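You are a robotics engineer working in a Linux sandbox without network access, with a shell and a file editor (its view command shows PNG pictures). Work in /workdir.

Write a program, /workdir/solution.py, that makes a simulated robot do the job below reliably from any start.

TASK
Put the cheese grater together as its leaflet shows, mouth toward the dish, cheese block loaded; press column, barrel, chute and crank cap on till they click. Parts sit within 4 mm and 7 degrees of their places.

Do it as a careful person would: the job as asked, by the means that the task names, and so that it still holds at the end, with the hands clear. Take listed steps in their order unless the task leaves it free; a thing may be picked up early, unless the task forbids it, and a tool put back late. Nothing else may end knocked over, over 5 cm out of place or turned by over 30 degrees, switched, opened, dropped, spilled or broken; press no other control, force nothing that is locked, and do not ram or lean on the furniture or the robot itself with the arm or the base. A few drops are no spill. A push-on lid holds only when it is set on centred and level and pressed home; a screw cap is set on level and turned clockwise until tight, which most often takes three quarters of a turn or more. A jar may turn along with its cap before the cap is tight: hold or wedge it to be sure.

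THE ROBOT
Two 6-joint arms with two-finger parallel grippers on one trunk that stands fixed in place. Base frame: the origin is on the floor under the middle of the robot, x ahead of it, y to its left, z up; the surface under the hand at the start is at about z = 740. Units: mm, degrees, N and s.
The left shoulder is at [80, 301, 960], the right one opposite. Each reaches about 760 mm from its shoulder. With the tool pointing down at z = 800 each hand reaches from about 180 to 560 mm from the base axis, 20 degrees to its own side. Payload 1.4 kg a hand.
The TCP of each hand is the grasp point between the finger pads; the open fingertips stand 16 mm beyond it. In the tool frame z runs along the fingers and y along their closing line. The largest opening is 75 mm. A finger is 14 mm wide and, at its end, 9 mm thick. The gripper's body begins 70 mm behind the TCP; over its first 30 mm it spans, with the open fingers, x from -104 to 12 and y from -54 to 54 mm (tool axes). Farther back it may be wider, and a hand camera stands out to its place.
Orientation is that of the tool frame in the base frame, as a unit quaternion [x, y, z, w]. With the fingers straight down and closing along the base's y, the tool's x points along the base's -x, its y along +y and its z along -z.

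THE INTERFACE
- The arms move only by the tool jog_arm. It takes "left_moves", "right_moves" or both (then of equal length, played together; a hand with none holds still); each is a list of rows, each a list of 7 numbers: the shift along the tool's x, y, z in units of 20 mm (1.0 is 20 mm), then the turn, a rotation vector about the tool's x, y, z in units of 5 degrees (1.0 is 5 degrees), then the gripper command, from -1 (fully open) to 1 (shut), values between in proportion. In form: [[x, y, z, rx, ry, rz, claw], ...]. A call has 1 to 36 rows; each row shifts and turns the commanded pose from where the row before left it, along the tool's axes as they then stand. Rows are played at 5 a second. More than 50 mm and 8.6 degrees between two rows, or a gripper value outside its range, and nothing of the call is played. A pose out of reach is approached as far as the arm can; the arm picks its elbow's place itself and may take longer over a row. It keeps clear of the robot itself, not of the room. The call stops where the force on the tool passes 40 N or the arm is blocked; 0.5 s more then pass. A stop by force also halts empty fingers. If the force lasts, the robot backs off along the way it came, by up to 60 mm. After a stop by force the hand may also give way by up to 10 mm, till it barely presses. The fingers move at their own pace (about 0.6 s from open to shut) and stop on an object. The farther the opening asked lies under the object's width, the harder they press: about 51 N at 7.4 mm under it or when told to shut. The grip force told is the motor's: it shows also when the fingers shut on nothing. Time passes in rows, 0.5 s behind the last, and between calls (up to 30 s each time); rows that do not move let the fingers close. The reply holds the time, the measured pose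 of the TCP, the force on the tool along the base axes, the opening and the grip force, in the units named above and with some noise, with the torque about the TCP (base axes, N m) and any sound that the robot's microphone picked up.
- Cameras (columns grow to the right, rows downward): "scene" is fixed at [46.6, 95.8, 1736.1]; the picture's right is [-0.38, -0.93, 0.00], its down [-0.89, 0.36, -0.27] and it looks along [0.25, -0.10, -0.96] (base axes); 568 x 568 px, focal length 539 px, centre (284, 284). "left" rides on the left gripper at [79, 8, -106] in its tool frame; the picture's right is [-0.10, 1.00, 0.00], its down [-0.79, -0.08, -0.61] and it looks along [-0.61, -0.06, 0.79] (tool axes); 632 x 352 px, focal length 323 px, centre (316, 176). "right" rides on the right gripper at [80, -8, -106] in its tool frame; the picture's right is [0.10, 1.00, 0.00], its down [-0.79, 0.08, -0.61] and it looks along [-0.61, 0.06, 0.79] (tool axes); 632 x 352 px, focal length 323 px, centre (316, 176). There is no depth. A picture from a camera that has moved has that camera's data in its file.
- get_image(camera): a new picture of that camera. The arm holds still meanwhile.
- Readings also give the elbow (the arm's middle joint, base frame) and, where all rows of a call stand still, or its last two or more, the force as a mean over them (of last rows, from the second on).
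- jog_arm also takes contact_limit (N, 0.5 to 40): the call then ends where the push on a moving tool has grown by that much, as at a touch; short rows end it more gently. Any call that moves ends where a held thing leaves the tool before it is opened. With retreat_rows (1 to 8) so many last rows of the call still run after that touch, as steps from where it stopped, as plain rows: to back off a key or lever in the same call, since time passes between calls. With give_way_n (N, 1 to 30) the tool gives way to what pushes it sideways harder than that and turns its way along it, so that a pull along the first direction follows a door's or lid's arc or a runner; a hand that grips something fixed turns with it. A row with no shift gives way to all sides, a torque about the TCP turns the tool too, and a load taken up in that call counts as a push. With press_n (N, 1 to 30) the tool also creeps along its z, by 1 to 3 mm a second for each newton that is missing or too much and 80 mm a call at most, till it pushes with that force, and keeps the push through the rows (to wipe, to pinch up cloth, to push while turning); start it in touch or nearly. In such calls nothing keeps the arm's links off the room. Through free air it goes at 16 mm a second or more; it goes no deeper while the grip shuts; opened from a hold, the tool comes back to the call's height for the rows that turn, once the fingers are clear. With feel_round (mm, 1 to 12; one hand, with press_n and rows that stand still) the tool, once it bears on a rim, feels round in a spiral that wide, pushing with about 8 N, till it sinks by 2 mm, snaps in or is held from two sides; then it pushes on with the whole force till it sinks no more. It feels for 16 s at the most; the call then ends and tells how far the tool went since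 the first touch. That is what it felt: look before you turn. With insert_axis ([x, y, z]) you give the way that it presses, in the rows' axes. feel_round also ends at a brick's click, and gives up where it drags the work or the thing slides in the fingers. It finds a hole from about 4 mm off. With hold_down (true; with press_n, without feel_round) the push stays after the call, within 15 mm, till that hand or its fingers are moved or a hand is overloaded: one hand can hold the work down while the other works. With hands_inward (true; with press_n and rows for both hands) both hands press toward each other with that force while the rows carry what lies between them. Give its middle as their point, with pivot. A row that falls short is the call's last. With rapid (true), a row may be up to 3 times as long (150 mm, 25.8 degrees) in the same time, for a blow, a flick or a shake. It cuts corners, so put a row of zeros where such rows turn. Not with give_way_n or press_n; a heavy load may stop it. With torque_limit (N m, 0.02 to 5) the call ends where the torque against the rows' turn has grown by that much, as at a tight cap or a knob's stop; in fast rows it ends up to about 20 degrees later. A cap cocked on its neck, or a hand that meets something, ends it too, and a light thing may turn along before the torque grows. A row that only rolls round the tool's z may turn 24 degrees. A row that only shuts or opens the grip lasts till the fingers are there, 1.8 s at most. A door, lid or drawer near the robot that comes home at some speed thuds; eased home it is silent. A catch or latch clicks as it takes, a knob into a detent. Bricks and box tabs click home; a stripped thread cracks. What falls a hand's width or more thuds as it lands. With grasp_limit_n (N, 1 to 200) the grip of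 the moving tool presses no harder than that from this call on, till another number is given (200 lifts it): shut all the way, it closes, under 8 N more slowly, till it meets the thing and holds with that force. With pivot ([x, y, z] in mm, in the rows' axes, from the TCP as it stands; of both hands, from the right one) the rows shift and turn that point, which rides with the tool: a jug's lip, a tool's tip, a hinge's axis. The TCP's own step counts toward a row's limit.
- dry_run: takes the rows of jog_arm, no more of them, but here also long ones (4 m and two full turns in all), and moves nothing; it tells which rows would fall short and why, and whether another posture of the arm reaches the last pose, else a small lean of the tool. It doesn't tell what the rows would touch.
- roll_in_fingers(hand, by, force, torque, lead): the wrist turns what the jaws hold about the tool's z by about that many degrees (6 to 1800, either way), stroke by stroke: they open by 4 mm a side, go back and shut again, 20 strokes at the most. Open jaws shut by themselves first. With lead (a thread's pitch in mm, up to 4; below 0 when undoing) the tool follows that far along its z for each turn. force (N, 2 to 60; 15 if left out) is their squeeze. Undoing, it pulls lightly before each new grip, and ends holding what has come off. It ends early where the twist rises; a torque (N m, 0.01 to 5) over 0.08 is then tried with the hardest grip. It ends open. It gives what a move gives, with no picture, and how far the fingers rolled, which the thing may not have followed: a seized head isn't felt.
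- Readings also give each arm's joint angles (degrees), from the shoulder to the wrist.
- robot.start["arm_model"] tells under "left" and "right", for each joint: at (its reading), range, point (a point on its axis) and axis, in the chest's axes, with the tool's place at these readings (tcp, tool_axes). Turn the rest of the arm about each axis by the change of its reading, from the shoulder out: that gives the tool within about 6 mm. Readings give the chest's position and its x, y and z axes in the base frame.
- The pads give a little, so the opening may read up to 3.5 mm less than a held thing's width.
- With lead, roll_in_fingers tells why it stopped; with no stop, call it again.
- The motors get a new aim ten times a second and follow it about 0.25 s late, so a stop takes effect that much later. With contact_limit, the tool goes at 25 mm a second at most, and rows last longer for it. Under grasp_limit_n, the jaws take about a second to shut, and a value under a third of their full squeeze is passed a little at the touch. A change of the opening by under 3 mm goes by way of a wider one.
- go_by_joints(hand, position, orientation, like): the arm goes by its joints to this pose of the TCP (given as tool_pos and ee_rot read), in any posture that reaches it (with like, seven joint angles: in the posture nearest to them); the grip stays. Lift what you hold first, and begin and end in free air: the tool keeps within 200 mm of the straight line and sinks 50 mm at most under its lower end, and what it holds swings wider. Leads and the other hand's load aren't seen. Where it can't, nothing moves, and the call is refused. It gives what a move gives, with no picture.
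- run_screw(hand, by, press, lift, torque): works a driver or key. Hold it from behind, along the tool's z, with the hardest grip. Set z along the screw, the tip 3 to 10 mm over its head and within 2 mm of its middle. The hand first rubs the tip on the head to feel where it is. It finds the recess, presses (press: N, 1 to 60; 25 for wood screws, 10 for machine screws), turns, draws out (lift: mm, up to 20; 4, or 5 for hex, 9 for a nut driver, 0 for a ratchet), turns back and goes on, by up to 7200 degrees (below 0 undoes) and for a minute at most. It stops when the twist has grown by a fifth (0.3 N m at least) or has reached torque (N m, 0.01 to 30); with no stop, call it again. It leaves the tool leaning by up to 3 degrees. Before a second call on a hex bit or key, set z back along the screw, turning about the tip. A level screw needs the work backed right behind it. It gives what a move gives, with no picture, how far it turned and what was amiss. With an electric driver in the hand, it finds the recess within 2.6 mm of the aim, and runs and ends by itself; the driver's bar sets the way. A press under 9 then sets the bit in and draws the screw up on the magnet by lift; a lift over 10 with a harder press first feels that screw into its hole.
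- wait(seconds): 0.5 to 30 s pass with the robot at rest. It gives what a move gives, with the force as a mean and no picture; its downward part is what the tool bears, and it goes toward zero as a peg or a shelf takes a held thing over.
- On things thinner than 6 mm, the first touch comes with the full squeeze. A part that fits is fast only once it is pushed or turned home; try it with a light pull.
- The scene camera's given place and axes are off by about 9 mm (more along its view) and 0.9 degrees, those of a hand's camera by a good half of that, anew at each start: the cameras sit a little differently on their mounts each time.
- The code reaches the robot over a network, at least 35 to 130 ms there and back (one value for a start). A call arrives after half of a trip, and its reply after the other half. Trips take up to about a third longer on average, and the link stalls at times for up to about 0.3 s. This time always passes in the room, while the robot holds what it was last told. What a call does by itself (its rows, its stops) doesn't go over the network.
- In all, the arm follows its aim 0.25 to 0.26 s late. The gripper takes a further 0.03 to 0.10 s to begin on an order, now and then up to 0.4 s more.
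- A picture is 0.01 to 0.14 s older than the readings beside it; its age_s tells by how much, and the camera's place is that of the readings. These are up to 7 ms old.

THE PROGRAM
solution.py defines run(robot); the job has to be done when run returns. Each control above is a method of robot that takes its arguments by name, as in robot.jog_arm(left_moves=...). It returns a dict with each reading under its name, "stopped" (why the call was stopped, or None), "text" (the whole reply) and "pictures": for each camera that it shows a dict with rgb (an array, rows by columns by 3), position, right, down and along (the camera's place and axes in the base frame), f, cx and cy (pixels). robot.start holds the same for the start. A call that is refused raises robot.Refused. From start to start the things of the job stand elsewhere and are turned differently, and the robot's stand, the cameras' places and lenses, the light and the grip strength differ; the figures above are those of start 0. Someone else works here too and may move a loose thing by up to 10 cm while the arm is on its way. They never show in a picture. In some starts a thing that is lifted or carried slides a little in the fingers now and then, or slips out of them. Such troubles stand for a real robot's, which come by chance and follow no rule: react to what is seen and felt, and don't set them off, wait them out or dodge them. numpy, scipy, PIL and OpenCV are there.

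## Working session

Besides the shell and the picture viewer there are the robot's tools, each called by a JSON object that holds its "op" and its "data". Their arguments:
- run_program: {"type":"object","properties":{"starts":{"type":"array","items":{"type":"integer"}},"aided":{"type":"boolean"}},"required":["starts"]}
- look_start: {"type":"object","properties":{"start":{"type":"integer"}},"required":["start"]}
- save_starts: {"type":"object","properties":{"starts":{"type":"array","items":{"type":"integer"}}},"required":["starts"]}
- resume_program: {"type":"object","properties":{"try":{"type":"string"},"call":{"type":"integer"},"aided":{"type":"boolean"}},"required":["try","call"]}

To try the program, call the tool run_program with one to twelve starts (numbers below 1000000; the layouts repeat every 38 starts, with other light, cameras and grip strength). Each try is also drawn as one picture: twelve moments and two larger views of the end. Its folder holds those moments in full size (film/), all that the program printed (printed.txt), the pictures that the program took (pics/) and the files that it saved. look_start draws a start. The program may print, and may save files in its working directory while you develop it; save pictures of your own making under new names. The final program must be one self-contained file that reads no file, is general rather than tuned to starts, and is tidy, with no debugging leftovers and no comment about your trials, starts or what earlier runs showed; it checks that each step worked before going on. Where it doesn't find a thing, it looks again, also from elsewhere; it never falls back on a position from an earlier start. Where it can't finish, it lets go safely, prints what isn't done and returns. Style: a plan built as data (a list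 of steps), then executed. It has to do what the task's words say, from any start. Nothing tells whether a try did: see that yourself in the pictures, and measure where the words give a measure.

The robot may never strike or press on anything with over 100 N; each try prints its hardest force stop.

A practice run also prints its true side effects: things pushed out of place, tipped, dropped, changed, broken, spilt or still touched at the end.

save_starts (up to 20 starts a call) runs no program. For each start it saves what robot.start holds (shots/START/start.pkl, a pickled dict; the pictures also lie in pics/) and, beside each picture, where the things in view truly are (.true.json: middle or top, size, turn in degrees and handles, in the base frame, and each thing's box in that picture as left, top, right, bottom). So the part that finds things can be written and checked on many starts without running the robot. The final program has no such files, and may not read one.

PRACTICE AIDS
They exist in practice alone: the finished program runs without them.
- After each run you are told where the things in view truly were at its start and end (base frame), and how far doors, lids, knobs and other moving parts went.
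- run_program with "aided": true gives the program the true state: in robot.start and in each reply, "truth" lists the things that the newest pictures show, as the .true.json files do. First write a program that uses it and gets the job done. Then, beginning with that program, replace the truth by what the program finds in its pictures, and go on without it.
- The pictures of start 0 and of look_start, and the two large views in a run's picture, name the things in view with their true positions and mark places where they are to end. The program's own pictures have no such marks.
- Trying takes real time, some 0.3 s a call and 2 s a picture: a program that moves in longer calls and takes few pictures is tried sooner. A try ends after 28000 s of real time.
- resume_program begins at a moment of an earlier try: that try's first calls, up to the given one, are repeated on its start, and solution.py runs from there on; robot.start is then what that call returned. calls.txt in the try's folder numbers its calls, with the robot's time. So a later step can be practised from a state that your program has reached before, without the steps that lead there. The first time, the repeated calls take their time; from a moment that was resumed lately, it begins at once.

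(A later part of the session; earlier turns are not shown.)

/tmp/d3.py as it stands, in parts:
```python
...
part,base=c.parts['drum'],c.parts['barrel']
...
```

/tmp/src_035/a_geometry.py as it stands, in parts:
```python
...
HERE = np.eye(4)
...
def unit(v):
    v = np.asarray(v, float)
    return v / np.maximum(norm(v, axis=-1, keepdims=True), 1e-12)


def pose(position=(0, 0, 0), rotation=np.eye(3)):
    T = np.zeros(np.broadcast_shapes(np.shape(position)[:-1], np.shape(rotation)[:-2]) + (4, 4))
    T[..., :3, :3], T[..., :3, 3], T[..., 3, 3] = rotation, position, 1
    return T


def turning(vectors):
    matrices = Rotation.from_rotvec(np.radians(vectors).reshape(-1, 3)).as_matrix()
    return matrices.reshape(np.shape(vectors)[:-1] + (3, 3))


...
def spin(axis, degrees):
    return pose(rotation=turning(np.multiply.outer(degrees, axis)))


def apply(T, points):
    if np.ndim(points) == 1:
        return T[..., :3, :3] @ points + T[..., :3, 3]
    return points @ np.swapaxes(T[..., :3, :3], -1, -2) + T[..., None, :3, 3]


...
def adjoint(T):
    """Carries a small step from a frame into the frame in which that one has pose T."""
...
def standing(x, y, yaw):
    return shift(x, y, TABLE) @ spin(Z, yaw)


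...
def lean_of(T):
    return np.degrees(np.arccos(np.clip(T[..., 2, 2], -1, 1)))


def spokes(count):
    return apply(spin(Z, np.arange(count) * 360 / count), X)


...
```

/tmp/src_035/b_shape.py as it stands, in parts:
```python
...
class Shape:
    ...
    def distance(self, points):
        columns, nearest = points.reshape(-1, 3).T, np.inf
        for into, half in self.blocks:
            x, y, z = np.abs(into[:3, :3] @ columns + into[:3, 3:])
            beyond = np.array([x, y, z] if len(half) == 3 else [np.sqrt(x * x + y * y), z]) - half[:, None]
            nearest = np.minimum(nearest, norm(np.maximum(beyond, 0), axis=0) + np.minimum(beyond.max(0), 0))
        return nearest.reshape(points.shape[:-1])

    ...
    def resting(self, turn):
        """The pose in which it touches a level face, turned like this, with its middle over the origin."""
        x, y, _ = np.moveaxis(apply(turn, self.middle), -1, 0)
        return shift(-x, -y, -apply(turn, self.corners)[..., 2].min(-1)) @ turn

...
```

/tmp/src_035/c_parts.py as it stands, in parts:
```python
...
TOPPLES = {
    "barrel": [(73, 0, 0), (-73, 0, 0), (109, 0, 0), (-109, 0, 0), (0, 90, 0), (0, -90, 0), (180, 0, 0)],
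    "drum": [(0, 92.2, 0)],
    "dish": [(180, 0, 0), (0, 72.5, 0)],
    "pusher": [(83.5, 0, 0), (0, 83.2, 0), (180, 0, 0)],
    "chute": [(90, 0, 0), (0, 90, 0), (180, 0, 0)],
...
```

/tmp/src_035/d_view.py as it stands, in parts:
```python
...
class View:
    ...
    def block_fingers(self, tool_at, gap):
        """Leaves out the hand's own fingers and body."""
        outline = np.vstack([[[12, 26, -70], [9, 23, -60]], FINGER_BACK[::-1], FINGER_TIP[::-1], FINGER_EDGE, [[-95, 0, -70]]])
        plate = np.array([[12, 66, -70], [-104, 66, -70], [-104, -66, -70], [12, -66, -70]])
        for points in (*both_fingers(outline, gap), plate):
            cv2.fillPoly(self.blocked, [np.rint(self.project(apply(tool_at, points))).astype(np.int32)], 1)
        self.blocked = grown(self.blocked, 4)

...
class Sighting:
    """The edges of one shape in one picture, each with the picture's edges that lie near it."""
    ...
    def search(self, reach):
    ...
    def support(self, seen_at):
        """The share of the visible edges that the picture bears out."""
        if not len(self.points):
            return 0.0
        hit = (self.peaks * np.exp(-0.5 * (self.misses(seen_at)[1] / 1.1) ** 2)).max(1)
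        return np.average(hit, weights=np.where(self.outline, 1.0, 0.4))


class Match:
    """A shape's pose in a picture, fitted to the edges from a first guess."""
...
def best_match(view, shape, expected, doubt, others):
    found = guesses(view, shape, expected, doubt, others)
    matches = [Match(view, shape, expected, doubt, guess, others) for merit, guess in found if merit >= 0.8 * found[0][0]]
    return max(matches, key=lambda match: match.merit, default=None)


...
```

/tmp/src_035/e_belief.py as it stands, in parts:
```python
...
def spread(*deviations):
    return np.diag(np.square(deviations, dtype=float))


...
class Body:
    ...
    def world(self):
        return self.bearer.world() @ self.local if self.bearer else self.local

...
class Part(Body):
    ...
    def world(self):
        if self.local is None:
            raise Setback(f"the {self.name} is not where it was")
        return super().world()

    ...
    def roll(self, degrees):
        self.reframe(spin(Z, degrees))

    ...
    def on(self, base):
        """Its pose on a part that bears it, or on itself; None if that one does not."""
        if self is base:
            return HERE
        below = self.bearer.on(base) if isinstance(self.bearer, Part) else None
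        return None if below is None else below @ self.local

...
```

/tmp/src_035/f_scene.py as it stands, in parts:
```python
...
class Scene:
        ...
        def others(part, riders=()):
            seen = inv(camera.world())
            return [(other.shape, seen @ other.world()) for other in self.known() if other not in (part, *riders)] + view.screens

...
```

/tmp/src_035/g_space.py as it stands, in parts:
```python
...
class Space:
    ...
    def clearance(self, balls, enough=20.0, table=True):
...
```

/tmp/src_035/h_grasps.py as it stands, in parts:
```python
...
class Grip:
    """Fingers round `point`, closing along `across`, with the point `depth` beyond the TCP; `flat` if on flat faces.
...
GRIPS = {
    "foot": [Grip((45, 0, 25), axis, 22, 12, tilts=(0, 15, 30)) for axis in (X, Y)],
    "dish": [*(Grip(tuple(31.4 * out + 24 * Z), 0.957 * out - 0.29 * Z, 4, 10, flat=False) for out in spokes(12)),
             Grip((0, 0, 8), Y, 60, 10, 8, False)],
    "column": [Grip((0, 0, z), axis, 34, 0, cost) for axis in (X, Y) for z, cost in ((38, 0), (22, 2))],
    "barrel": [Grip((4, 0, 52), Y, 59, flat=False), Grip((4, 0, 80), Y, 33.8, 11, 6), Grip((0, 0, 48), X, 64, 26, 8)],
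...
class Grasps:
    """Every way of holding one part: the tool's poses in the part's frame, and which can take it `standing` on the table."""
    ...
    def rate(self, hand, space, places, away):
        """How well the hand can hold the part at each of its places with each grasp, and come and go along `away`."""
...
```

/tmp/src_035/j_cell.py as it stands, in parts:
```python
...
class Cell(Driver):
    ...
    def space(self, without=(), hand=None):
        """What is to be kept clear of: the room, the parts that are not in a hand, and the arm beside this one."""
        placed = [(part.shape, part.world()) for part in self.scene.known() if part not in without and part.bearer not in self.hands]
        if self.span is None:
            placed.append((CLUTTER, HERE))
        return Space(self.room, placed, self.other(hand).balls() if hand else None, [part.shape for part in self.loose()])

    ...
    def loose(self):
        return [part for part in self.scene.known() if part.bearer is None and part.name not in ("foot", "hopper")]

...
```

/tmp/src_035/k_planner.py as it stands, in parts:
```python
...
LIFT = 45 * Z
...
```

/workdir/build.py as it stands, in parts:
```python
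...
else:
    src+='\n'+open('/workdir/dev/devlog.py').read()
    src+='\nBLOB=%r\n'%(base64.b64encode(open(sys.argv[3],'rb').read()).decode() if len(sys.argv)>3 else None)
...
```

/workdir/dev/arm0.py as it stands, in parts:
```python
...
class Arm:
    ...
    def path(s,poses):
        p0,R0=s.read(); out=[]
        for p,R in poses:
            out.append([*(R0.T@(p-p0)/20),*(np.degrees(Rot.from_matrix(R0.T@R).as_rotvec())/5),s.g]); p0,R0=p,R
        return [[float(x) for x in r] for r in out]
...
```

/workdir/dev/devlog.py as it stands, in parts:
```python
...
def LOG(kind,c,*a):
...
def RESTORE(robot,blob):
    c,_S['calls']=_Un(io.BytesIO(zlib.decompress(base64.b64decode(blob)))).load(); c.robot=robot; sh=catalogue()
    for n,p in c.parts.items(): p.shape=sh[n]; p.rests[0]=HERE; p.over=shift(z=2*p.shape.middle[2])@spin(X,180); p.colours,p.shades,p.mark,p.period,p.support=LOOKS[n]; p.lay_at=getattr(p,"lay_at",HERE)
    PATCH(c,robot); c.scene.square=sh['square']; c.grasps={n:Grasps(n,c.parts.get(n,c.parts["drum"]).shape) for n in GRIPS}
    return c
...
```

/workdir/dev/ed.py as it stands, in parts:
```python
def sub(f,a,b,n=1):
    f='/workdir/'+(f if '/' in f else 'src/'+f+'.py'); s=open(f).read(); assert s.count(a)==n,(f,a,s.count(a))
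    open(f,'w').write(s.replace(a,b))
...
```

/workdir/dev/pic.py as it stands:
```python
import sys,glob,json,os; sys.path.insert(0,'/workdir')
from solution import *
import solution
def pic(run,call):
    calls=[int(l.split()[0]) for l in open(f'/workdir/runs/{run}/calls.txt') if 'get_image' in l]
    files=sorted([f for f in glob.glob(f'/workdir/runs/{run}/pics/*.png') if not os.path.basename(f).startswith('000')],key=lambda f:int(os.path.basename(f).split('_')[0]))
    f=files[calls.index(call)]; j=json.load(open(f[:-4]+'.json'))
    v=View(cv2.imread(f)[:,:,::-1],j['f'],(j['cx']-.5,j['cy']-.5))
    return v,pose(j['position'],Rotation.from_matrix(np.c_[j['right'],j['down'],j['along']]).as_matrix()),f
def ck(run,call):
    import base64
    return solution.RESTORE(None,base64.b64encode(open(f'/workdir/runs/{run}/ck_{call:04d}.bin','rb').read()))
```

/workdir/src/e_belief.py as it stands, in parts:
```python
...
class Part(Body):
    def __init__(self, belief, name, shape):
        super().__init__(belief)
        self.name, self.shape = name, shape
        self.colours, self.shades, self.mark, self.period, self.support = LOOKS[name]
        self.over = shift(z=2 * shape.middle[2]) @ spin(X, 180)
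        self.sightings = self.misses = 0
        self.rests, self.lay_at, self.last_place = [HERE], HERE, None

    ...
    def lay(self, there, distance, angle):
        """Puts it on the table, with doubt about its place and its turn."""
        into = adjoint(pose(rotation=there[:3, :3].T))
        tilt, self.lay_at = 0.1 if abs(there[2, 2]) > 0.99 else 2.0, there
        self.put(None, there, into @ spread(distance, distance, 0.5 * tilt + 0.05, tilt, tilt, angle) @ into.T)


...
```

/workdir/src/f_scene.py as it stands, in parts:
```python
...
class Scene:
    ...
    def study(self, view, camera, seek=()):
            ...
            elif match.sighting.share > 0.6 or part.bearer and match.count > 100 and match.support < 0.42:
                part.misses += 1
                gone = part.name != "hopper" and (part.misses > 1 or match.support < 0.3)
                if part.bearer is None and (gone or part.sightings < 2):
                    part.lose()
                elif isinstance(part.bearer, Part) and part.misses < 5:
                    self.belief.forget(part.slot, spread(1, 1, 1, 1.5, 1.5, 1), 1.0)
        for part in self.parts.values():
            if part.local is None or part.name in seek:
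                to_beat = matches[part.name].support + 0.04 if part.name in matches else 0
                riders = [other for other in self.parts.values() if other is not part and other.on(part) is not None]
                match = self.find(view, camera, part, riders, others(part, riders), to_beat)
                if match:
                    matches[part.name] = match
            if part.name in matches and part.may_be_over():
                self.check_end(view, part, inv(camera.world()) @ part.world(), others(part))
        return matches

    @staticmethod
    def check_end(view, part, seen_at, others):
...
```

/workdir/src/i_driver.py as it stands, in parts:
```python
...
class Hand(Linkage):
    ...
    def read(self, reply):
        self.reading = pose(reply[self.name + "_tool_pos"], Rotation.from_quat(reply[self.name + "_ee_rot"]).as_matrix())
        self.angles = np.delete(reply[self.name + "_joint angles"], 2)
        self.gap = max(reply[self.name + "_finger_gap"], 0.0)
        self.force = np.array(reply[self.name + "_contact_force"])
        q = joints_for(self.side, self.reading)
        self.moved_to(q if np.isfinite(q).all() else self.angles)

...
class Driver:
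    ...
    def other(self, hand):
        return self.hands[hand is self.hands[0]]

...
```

```bash
cd /workdir; export OMP_NUM_THREADS=1 OPENBLAS_NUM_THREADS=1; cat > /tmp/turn.py <<'EOF'
import sys; sys.path.insert(0,'/workdir/dev')
from pic import *
import re
for run in sys.argv[1:]:
    L=open(f'/workdir/runs/{run}/log.txt').read()
    first=sorted(glob.glob(f'/workdir/runs/{run}/ck_*.bin'))[1]; call=int(first[-8:-4])
    c=ck(run,call)
    looks=[(int(a),b,t) for a,b,t in re.findall(r'\[(\d+) \d+s\] LOOK (\w) ([^|]*)',L) if int(a)<=call]
    out={'foot':[],'barrel':[]}
    for k,h,t in looks:
        v,cam,f=pic(run,k); hand=c.hands[h=='r']
        v.block_fingers(inv(hand.camera.local),75)
        for n in out:
            if n not in t: continue
            p=c.parts[n]; exp=inv(cam)@p.world()
            into=adjoint(inv(exp)); doubt=into@spread(8,8,6,2.5,2.5,2.5)@into.T
            m=best_match(v,p.shape,exp,doubt,[])
            if m is None or m.support<.45: continue
            alt=m.seen_at@spin(Z,180)
            a=Match(v,p.shape,alt,spread(1,1,1,.5,.5,.5),alt,[])
            s=Sighting(v,p.shape,alt,[],3)
            out[n].append(f'{m.support:.2f}{a.support-m.support:+.2f}/{s.support(alt)-m.support:+.2f}')
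    for n in out: print(run[-3:],n[0],' '.join(out[n]),flush=True)
EOF
(python /tmp/turn.py 036_start299 036_start267 036_start271 036_start274 036_start275 036_start282 > /tmp/a.txt 2>&1 &  python /tmp/turn.py 036_start283 036_start285 036_start288 036_start291 036_start294 036_start296 > /tmp/b.txt 2>&1; wait); cat /tmp/a.txt /tmp/b.txt | cut -c1-170
```

```text
299 f 0.63+0.10/+0.08 0.65+0.13/+0.13 0.70+0.11/+0.11 0.67+0.09/+0.09 0.70+0.15/+0.13 0.79+0.01/-0.04 0.70+0.16/+0.14 0.70+0.19/+0.18
299 b 0.76-0.16/-0.16 0.77-0.20/-0.24
267 f 0.74-0.11/-0.12 0.76-0.15/-0.16 0.82-0.17/-0.17 0.80-0.15/-0.15 0.83-0.19/-0.19 0.79-0.22/-0.22 0.85-0.19/-0.19 0.80-0.17/-0.16
267 b 0.76-0.22/-0.23 0.73-0.23/-0.24 0.75-0.14/-0.15 0.78-0.23/-0.21 0.77-0.19/-0.20 0.74-0.17/-0.19
271 f 0.88-0.15/-0.16 0.89-0.21/-0.21 0.84-0.16/-0.17
271 b 0.76-0.10/-0.12 0.89-0.04/-0.05 0.73-0.14/-0.15 0.76-0.18/-0.19
274 f 0.82-0.10/-0.10 0.83-0.22/-0.23 0.84-0.15/-0.15 0.85-0.28/-0.28 0.84-0.09/-0.10 0.82-0.00/+0.00 0.80-0.22/-0.22 0.86-0.20/-0.20
274 b 0.75-0.18/-0.19 0.70-0.11/-0.10 0.77-0.13/-0.14 0.76-0.25/-0.26 0.77-0.13/-0.14 0.77-0.15/-0.16
275 f 0.74-0.17/-0.21 0.84-0.21/-0.25 0.77-0.11/-0.12 0.79-0.13/-0.13 0.81-0.05/-0.05 0.85-0.14/-0.14 0.83-0.13/-0.14
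275 b 0.77-0.20/-0.20 0.76-0.19/-0.20 0.78-0.14/-0.15 0.77-0.21/-0.22
282 f 0.75-0.10/-0.11 0.76-0.09/-0.10 0.78-0.13/-0.13 0.70-0.15/-0.16 0.73-0.18/-0.19 0.74-0.18/-0.18 0.76-0.15/-0.15 0.78-0.21/-0.21
282 b 0.79-0.25/-0.28 0.78-0.23/-0.25 0.79-0.11/-0.12 0.83-0.18/-0.19 0.75-0.16/-0.18 0.78-0.14/-0.16
283 f 0.79-0.10/-0.12 0.82-0.16/-0.17 0.81-0.15/-0.17 0.85-0.16/-0.16 0.78-0.14/-0.14 0.76-0.19/-0.19 0.85-0.13/-0.13 0.82-0.14/-0.14
283 b 0.80-0.17/-0.17 0.85-0.23/-0.23 0.83-0.24/-0.24 0.78-0.20/-0.19 0.79-0.19/-0.20 0.79-0.15/-0.16 0.76-0.20/-0.21 0.78-0.20/-0.21
285 f 0.83-0.19/-0.20 0.87-0.13/-0.14 0.83-0.17/-0.19 0.83-0.21/-0.22 0.87-0.18/-0.18 0.77-0.10/-0.11 0.85-0.22/-0.22 0.85-0.24/-0.24
285 b 0.85-0.18/-0.24 0.82-0.21/-0.26 0.83-0.23/-0.27 0.84-0.17/-0.18 0.79-0.19/-0.19 0.77-0.20/-0.21 0.72-0.17/-0.18 0.78-0.21/-0.22 0.81-0.25/-0.26
288 f 0.83-0.15/-0.15 0.89-0.07/-0.08 0.80-0.13/-0.13 0.74-0.02/-0.05
288 b 0.83-0.26/-0.27 0.83-0.26/-0.28 0.75-0.16/-0.18 0.74-0.13/-0.14 0.75-0.18/-0.19 0.73-0.17/-0.18 0.81-0.25/-0.25
291 f 0.70-0.10/-0.12 0.80-0.16/-0.21 0.88-0.28/-0.28 0.78-0.15/-0.16 0.82-0.17/-0.17 0.79-0.12/-0.13 0.79-0.16/-0.16
291 b 0.76-0.17/-0.19 0.78-0.15/-0.15 0.53-0.14/-0.19 0.76-0.15/-0.15 0.75-0.15/-0.16 0.77-0.19/-0.22 0.79-0.21/-0.22 0.79-0.19/-0.20
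294 f 0.86-0.17/-0.17 0.83-0.24/-0.25 0.84-0.26/-0.27 0.89-0.19/-0.20 0.82-0.17/-0.16 0.82-0.19/-0.19 0.83-0.14/-0.15 0.78-0.08/-0.09 0.81-0.19/-0.19
294 b 0.74-0.15/-0.14 0.78-0.11/-0.12 0.80-0.16/-0.17 0.75-0.20/-0.20 0.82-0.13/-0.15 0.79-0.18/-0.19 0.76+0.02/+0.01 0.76-0.18/-0.18 0.78-0.16/-0.17 0.80-0.14/-0.15
296 f 0.75-0.13/-0.14 0.86-0.16/-0.16 0.93+0.00/+0.00 0.80-0.14/-0.15 0.86-0.20/-0.20 0.78-0.10/-0.11 0.85-0.14/-0.14
296 b 0.76-0.21/-0.22 0.82-0.13/-0.14 0.89-0.20/-0.21 0.83-0.18/-0.19
```

```bash
cd /workdir; cat > /tmp/e3.py <<'EOF'
exec(open('/workdir/dev/ed.py').read())
sub('f_scene','''            if part.local is None or part.name in seek:
                to_beat = matches[part.name].support + 0.04 if part.name in matches else 0
                riders = [other for other in self.parts.values() if other is not part and other.on(part) is not None]
''','''            riders = [other for other in self.parts.values() if other is not part and other.on(part) is not None]
            if part.local is None or part.name in seek:
                to_beat = matches[part.name].support + 0.04 if part.name in matches else 0
''')
sub('f_scene','''        return matches

''','''            if part.name in matches and part.name in ("foot", "barrel") and part.bearer is None and not riders:
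                self.check_turn(view, part, matches[part.name].seen_at, others(part))
        return matches

    @staticmethod
    def check_turn(view, part, seen_at, others):
        """Turns a part end for end in the belief if the last pictures bear that out better."""
        now, turned = (Sighting(view, part.shape, at, others, 3).support(at) for at in (seen_at, seen_at @ spin(Z, 180)))
        part.lead = min(part.lead + now - turned, 0.5)
        if part.lead < -0.05:
            LOG("TURNED", None, part.name, part.lead)  # dev
            part.roll(180)
            part.lead *= -1

''')
sub('e_belief','''        self.sightings = self.misses = 0
''','''        self.sightings = self.misses = self.lead = 0
''')
sub('e_belief','''        tilt, self.lay_at = 0.1 if abs(there[2, 2]) > 0.99 else 2.0, there
''','''        tilt, self.lay_at, self.lead = 0.1 if abs(there[2, 2]) > 0.99 else 2.0, there, 0
''')
sub('dev/devlog.py','p.lay_at=getattr(p,"lay_at",HERE)','p.lay_at=getattr(p,"lay_at",HERE); p.lead=getattr(p,"lead",0)')
EOF
python /tmp/e3.py; python build.py dev; rm -f view/a.png; python dev/mont.py runs/036_start288 382 386 389 392; sed -n 1,100p src/g_space.py; grep -n "hopper" runs/036_start288/log.txt | cut -c1-200 | head
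```

```text
2638 lines
# ---------------------------------------------------------------- free space
# The arm and the hand are sets of balls (x, y, z, radius).

OPEN = 75.0
LINK_BALLS = {
    1: [(0, 0, z, 48) for z in (60, 130, 200)],
    2: [(0, 0, 0, 62)] + [(-60, 0, z, 44) for z in (20, 70, 120, 170, 220)],
    3: [(0, 0, 0, 48), (0, 0, 40, 42), (0, 0, 74, 42), (-50, 0, 74, 42)],
}
PALM_BALLS = np.array([(x, y, -85, 20) for x in (-89, -60, -31, -3) for y in (-45, -15, 15, 45)]
                      + [(-44, 0, z, 38) for z in (-115, -145)] + [(-84, 0, -120, 22)]
                      + [(x, 0, -113, 15) for x in (10, 35, 60)] + [(85 + 7 * k, y, -114 + 5.5 * k, 19) for k in (-1, 1) for y in (-13, 13)], float)


def block_balls(end, far, thickness):
    """Balls that fill a block of a finger from its end back, and small ones along the edges of that end."""
    big, small = thickness / 2, thickness / 6
    inside = np.linspace(7.5 - big, far + big, int((7.5 - far) / big / 1.4) + 1)
    along = np.linspace(7.5 - small, far + small, int((7.5 - far) / 13) + 2)
    return ([(x, big, end - big, big) for x in inside] + [(x, thickness - small, end - small, small) for x in along]
            + [(far + small, y, end - small, small) for y in (small + 1, big)])


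FINGER_BALLS = np.array([(x, 4.5, 11.5, 4.5) for x in (3, -3)] + [(x, 4.5, -7, 4.5) for x in (3, -7, -17, -27)]
                        + [(3, 4.5, z, 4.5) for z in range(-15, -60, -9)]
                        + block_balls(5.7, -32, 9) + block_balls(-12.6, -52, 18) + block_balls(-32.5, -82, 24.5)
                        + [(x, 12, -60, 12) for x in np.linspace(-4.5, -94, 6)])


def finger_balls(gap):
    return np.vstack([(FINGER_BALLS + (0, gap / 2, 0, 0)) * (1, side, 1, 1) for side in (1, -1)])


def carried(T, balls):
    balls = np.asarray(balls, float)
    centres = apply(T, balls[:, :3])
    return np.concatenate([centres, np.broadcast_to(balls[:, 3:], centres.shape[:-1] + (1,))], -1)


def arm_balls(frames, extra):
    """The balls of the links, of the palm and of what else rides with the tool."""
    links = [carried(frames[link], balls) for link, balls in LINK_BALLS.items()]
    return np.concatenate(links + [carried(frames[-1], np.vstack([PALM_BALLS, extra]))], -2)


class Room:
    """The table and what stands round it. Until they are seen, the wall and the leaflet are taken to be near."""

    def __init__(self):
        self.wall, self.leaflet, self.mill = 420.0, 580.0, -180.0
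        self.borders = {BLUE: np.zeros((0, 3)), PALE: np.zeros((0, 3))}

    def study(self, view, camera, things):
        """Measures where the table's wood meets the blue wall and the white leaflet, leaving out these things."""
        colours = np.where(view.blocked | view.silhouette(view.screens + things), -1, view.colours.astype(int))
        wood = cv2.morphologyEx(np.uint8(colours == WOOD), cv2.MORPH_OPEN, np.ones((9, 9)))
        if camera[2, 3] < TABLE + 250:
            return
        for colour in self.borders:
            _, labels, sizes, _ = cv2.connectedComponentsWithStats(np.uint8(colours == colour))
            large = np.uint8((sizes[labels, cv2.CC_STAT_AREA] > 5000) & (labels > 0))
            points = on_level(view, camera, np.argwhere(wood & grown(large, 5))[:, ::-1], TABLE)
            x, y, _ = points.T
            chosen = (y > 350) & (x > 250) & (x < 700) if colour == BLUE else (x > 540) & (y > -130) & (y < 400)
            self.borders[colour] = np.vstack([self.borders[colour], points[chosen]])
        if self.seen(BLUE):
            self.wall = np.median(self.borders[BLUE][:, 1])
        if self.seen(PALE):
            self.leaflet = np.percentile(self.borders[PALE][:, 0], 30)

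    def seen(self, colour):
        return len(self.borders[colour]) > (300 if colour == BLUE else 600)

    def distance(self, points):
        x, y, z = np.moveaxis(points, -1, 0)
        ramp = (self.leaflet - x) * 0.89 + (z - TABLE) * 0.45
        return np.min([self.wall - 6 - y, np.maximum(ramp - 6, z - TABLE - 275), np.maximum(y - self.mill, z - TABLE - 105),
                       np.maximum(x - 172, z - 880), np.hypot(x, y) - 70], 0)


class Space:
    """Tells how far sets of balls keep from the room, from some parts and from other balls; `shaky` shapes get a wider berth."""

    def __init__(self, room, placed, balls=None, shaky=()):
        self.room, self.balls, self.shaky = room, balls, shaky
        self.placed = [(shape, inv(there), apply(there, shape.middle)) for shape, there in placed]
        self.top = max((apply(there, shape.corners)[:, 2].max() for shape, there in placed), default=TABLE)

    def clearance(self, balls, enough=20.0, table=True):
        flat = balls.reshape(-1, 4)
        centres, (x, y, z, radii) = flat[:, :3], flat.T.copy()
        gaps = np.minimum(self.room.distance(centres), z - TABLE if table else np.inf) - radii
        low = np.flatnonzero(z - radii < self.top + enough)
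        x, y, z, reach = x[low], y[low], z[low], radii[low] + enough
        for shape, into, (a, b, c) in self.placed:
            near = low[(x - a) ** 2 + (y - b) ** 2 + (z - c) ** 2 < (1.25 * shape.radius + reach) ** 2]
            gap = shape.distance(apply(into, centres[near])) - radii[near]
            gaps[near] = np.minimum(gaps[near], gap - np.clip(0.75 * gap, 0, 3.5 * (shape in self.shaky)))
        if self.balls is not None:
            big = self.balls[self.balls[:, 3] > 7]
23:[22 23s] LOOK r dish:0.78/226/4 pusher:0.70/195/12 chute:0.78/177/1 cheese:0.78/117/0 cap:0.89/68/0 | miss [] lost ['foot', 'hopper', 'barrel', 'drum', 'column', 'crank']
26:[25 35s] LOOK r dish:0.79/256/5 pusher:0.78/192/1 cap:0.90/92/5 chute:0.93/86/4 crank:0.81/206/0 | miss [] lost ['foot', 'hopper', 'barrel', 'drum', 'column']
29:[28 42s] LOOK r dish:0.81/307/4 crank:0.80/205/1 pusher:0.74/136/1 barrel:0.83/382/7 | miss [] lost ['foot', 'hopper', 'drum', 'column']
32:[31 48s] LOOK r barrel:0.82/394/2 dish:0.80/305/0 chute:0.90/213/4 crank:0.77/202/0 pusher:0.70/195/3 cap:0.84/93/2 | miss [] lost ['foot', 'hopper', 'drum', 'column']
36:[35 58s] LOOK l barrel:0.75/386/8 crank:0.74/213/8 dish:0.70/112/0 foot:0.82/252/2 column:0.67/260/2 | miss [] lost ['hopper', 'drum']
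39:[38 64s] LOOK l barrel:0.73/354/2 dish:0.75/251/3 crank:0.79/199/2 drum:0.55/336/0 | miss [] lost ['hopper']
42:[41 68s] LOOK l drum:0.58/381/3 pusher:0.74/126/1 crank:0.73/71/2 cap:0.78/21/2 | miss [] lost ['hopper']
45:[44 72s] LOOK l drum:0.53/374/1 barrel:0.74/356/4 dish:0.77/288/3 crank:0.72/205/0 chute:0.82/198/2 cheese:0.83/110/2 foot:0.87/95/2 | miss [] lost ['hopper']
48:[47 76s] LOOK l barrel:0.73/383/1 foot:0.82/236/3 column:0.71/219/1 crank:0.72/216/1 dish:0.62/187/1 cap:0.75/93/1 | miss [] lost ['hopper']
52:[51 83s] LOOK r drum:0.54/348/0 chute:0.82/237/1 crank:0.79/198/0 cheese:0.66/117/1 cap:0.91/93/0 pusher:0.74/71/1 dish:0.80/54/0 | miss [] lost ['hopper']
```

View /workdir/view/a.png

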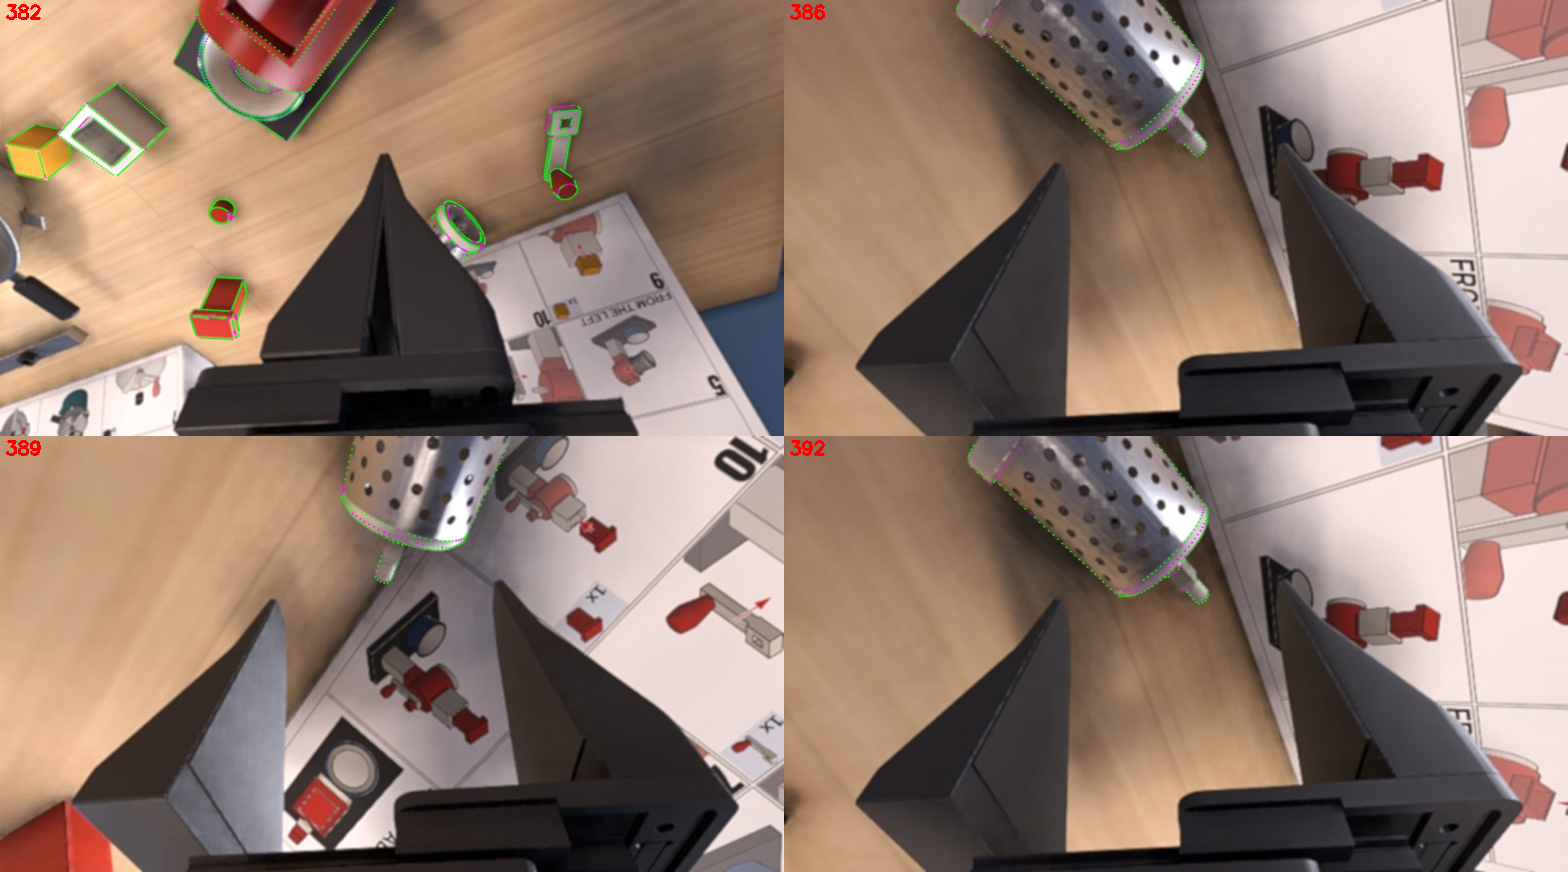

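```bash
cd /workdir; export OMP_NUM_THREADS=1 OPENBLAS_NUM_THREADS=1; ls runs/036_start288/ck*; cat > /tmp/d6.py <<'EOF'
import sys; sys.path.insert(0,'/workdir/dev')
from pic import *
c=ck('036_start288',392); d=c.parts['drum']; W=d.world(); print(W[:3,3],W[:3,2],W[:3,0],c.room.leaflet)
print('corner clearance',c.room.distance(apply(W,d.shape.corners)).min())
sp=c.space([d])
for z,w,dep in ((52,50,0),(52,50,8),(36,50,8),(20,50,8),(5,54.4,8),(5,54.4,12),(91,6.8,10),(80,8,10)):
    GRIPS['drum']=[Grip((0,0,z),out,w,dep,0,False,(0,30,60,75,90,105,120,135,150,180)) for out in spokes(16)[:8]]
    g=Grasps('drum',d.shape)
    for h in c.hands:
        s=g.rate(h,sp,W[None],LIFT)[0]
        print(z,dep,h.name,len(s),(s>-np.inf).sum(),round(s.max(),1),np.round(lean_of(g.poses[s.argmax()])))
EOF
python /tmp/d6.py
```

```text
runs/036_start288/ck_0000.bin
runs/036_start288/ck_0057.bin
runs/036_start288/ck_0102.bin
runs/036_start288/ck_0105.bin
runs/036_start288/ck_0108.bin
runs/036_start288/ck_0135.bin
runs/036_start288/ck_0138.bin
runs/036_start288/ck_0187.bin
runs/036_start288/ck_0241.bin
runs/036_start288/ck_0308.bin
runs/036_start288/ck_0347.bin
runs/036_start288/ck_0382.bin
runs/036_start288/ck_0392.bin
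runs/036_start288/ck_0408.bin
runs/036_start288/ck_0425.bin
runs/036_start288/ck_0436.bin
runs/036_start288/ck_0446.bin
[553.6 162.6 767.7] [ 0.4 -0.9 -0. ] [ 0.6  0.3 -0.7] 609.3576764679524
corner clearance 7.095224587021338
52 0 left 224 0 -inf 180.0
52 0 right 224 0 -inf 180.0
52 8 left 240 3 35.6 75.0
52 8 right 240 0 -inf 180.0
36 8 left 192 6 36.1 75.0
36 8 right 192 0 -inf 180.0
20 8 left 160 5 36.6 75.0
20 8 right 160 0 -inf 180.0
5 8 left 272 7 36.6 45.0
5 8 right 272 0 -inf 150.0
5 12 left 272 7 36.6 45.0
5 12 right 272 0 -inf 150.0
91 10 left 128 8 36.6 60.0
91 10 right 128 5 34.9 90.0
80 10 left 16 0 -inf 180.0
80 10 right 16 0 -inf 180.0
```

```bash
cd /workdir; export OMP_NUM_THREADS=1 OPENBLAS_NUM_THREADS=1; cat > /tmp/fall.py <<'EOF'
import sys; sys.path.insert(0,'/workdir/dev')
from pic import *
import re,collections
names=sys.argv[1].split(','); N=int(sys.argv[2])
if len(sys.argv)>3: exec(sys.argv[3])
rng=np.random.default_rng(1)
runs=['036_start267','036_start274','036_start283','036_start291','036_start294','036_start296','035_start240','035_start243']
for name in names:
    tot=collections.Counter(); bad=[]
    for run in runs:
        L=open(f'/workdir/runs/{run}/log.txt').read()
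        call=int(re.search(rf'\[(\d+) \d+s\] STEP put the {name} in',L)[1]); c=ck(run,call); p=c.parts[name]
        sp=c.space([p]); sp.shaky=(); g=c.grasps[name]
        fixed=c.space([p]+c.loose())
        pts=p.shape.corners[::max(1,len(p.shape.corners)//150)]
        def gap(T):
            q=apply(T,pts); a=sp.clearance(np.c_[q,np.zeros(len(q))][None],table=False)[0]
            return a
        rests=[p.shape.resting(pose(rotation=turning(t))) for t in TOPPLES[name]]+[HERE]*(name!='drum')
        n=0
        while n<N:
            R=rests[rng.integers(len(rests))]
            if name in('drum','cap','dish'): R=R@spin(Z,rng.uniform(0,360))
            (a,b),(cc,d)=c.span
            T=standing(rng.uniform(a,cc),rng.uniform(b,d),rng.uniform(0,360))@R
            if gap(T)<1: continue
            way=unit(np.cross(T[:3,2],Z))*rng.choice([-1,1]) if name=='drum' else turning(rng.uniform(0,360)*Z)@X
            k=0
            while gap(pose(2*way)@T)>0 and k<(100 if name=='drum' else 20): T=pose(2*way)@T; k+=1
            if k>=(100 if name=='drum' else 20) or T[0,3]<a-30: continue
            n+=1
            if name=='drum':
                turns=T@spin(Z,(0,90,180,270)); T=turns[turns[:,2,0].argmin()]
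            s=max(g.rate(h,c.space([p]),T[None],LIFT).max() for h in c.hands)
            s2=max(g.rate(h,fixed,T[None],LIFT).max() for h in c.hands) if s<0 else s
            kind='ok' if s>0 else 'room' if s2>0 else 'poor' if s2>-30 else 'none'
            tot[kind]+=1
            if kind=='none':
                q=apply(T,pts); bad.append(('R' if c.room.distance(q).min()<3 else 'F')+f'{T[0,3]:.0f},{T[1,3]:.0f}/{lean_of(T):.0f}')
    print(name,dict(tot),' '.join(bad[:10]),flush=True)
EOF
(python /tmp/fall.py drum,cap,cheese,chute 12 > /tmp/a.txt 2>&1 & python /tmp/fall.py crank,pusher,column,barrel,dish 12 > /tmp/b.txt 2>&1; wait); cat /tmp/a.txt /tmp/b.txt | cut -c1-220
```

```text
drum {'room': 14, 'ok': 44, 'poor': 1, 'none': 37} R680,401/92 R446,449/92 R509,454/92 R680,189/92 R681,80/92 R573,350/92 F531,196/92 F464,-47/92 R460,356/92 F524,169/92
cap {'room': 36, 'ok': 19, 'none': 40, 'poor': 1} R683,104/90 F462,36/90 F455,33/180 F551,-27/180 F392,186/90 F372,1/180 F482,63/90 F458,41/0 F437,37/90 F348,118/180
cheese {'ok': 34, 'none': 34, 'room': 27, 'poor': 1} F399,15/90 F504,61/90 F419,-138/90 F513,53/90 F390,141/90 F362,175/90 F337,-21/90 F355,-2/90 F418,132/90 F428,139/90
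chute {'room': 30, 'ok': 41, 'none': 24, 'poor': 1} F496,61/90 F416,202/90 R680,324/90 F448,40/0 F376,166/90 F427,38/90 F473,25/90 F552,168/180 F373,-174/90 F470,115/180
crank {'ok': 53, 'none': 25, 'room': 15, 'poor': 3} R689,6/87 R669,197/87 F508,94/87 F420,-20/153 F442,26/153 R572,-161/87 R571,202/87 F315,159/87 F295,200/87 R613,182/87
pusher {'ok': 65, 'none': 29, 'poor': 2} F432,38/0 F514,41/83 F512,119/84 F415,11/0 F470,113/84 R669,117/180 F448,-14/180 F476,13/0 F347,4/180 F502,211/83
column {'ok': 55, 'room': 34, 'none': 6, 'poor': 1} F449,179/90 R675,92/0 F411,-23/90 R575,179/90 F374,82/90 F614,154/90
barrel {'ok': 79, 'room': 15, 'none': 1, 'poor': 1} F272,66/90
dish {'ok': 69, 'none': 17, 'room': 10} F481,337/72 F533,-22/72 R656,390/72 F442,-20/72 R577,19/180 R569,25/72 F355,-126/72 F344,258/72 F386,319/72 F519,323/72
```

```bash
cd /workdir; cat dev/sab.py dev/mksab.sh dev/main.py; sed -n '/    def done/,/    def edges/p' src/b_shape.py
```

```text
DROPS=['dish','column','barrel','drum','crank','cap','chute','cheese','pusher']; SHOW=['cap','chute']; SHOVE=[]; KNOCK=[]
exec(CONFIG)
_follow=Driver.follow; _pick=Handler.pick; _fetch=Fitter.fetch
def follow2(s,hand,route):
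    if hand.held and hand.held.name in DROPS and not _S.get('showing'):
        DROPS.remove(hand.held.name); r=s.robot; P('SABOTAGE drop',hand.held.name)
        class R:
            Refused=r.Refused
            def jog_arm(_,**k):
                s.robot=r; m=k[hand.name+'_moves']; n=len(m)//2
                for row in m[max(n-2,0):n+2]: row[6]=-1.0
                return r.jog_arm(**k)
        s.robot=R()
    _follow(s,hand,route)
def pick2(s,part,move,away):
    _pick(s,part,move,away)
    if part.name in SHOW:
        SHOW.remove(part.name); h=move.hand; _S['showing']=1
        Ts=np.array([pose((x,60*h.side,z))@spin(Z,a)@spin(X,-h.side*t)@DOWN for x in (380,450) for z in (950,1000) for a in (-30,0,30) for t in (50,65,80)])
        ok=leeway(h.joints_at(Ts))>8; T=Ts[ok][(Ts[ok]@part.local)[:,2,2].argmin()]
        s.go(h,T); W=part.world(); s.set_gap(s.other(h),OPEN)
        s.look_at(s.other(h),W[:3,3],150,side=-W[:3,2]+0.3*Z); P('SHOWN',part.name); s.park(s.other(h)); _S['showing']=0
def fetch2(s,seat):
    m=_fetch(s,seat)
    if seat.part in SHOVE:
        SHOVE.remove(seat.part); f=s.parts['foot']; a=s.rng.uniform(0,360); f.local=f.local@spin(Z,a)@shift(25)@spin(Z,8-a); P('SABOTAGE shove')
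    return m
Driver.follow=follow2; Handler.pick=pick2; Fitter.fetch=fetch2
_confirm=Fitter.confirm
def confirm2(s,seat):
    _confirm(s,seat)
    if seat.part in KNOCK:
        KNOCK.remove(seat.part); d=s.parts['dish']; was=d.bearer,d.local.copy(); P('SABOTAGE knock dish')
        m=s.choose(d,20*Z,d.world()[None],20*Z,0.0); s.seize(d,m); h=m.hand; T=h.world(); out=-s.parts['foot'].world()[:3,0]
        s.creep(h,pose(9*Z)@T,5); s.creep(h,pose(5*Z+8*np.cross(Z,out))@T,5); s.release(h); d.put(*was,spread(.3,.3,.3,.3,.3,.3)); s.withdraw(h)
Fitter.confirm=confirm2
#!/bin/bash
# mksab.sh "python config" [checkpoint]
cd /workdir; (echo "CONFIG='''$1'''"; cat dev/sab.py dev/main.py) > /tmp/sabmain.py; python build.py dev /tmp/sabmain.py $2
def run(robot):
    robot=Counting(robot)
    try:
        f=RESTORE(robot,BLOB) if BLOB else Fitter(robot)
        execute(f); CHECKPOINT(f,'end')
    except Exception: P('CRASH',traceback.format_exc()); print(traceback.format_exc()[-300:])
    def done(self):
        self.creases = np.vstack(self.creases)
        self.cones = np.array(self.cones).reshape(-1, 9)
        self.corners = np.vstack([corners for corners, _ in self.solids])
        self.middle = (self.corners.min(0) + self.corners.max(0)) / 2
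        self.radius = norm(self.corners - self.middle, axis=1).max()
        self.balls = np.c_[self.creases[::5, :3], np.zeros(len(self.creases[::5]))]
        return self

    def resting(self, turn):
        """The pose in which it touches a level face, turned like this, with its middle over the origin."""
        x, y, _ = np.moveaxis(apply(turn, self.middle), -1, 0)
        return shift(-x, -y, -apply(turn, self.corners)[..., 2].min(-1)) @ turn

    def edges(self, eye):
```

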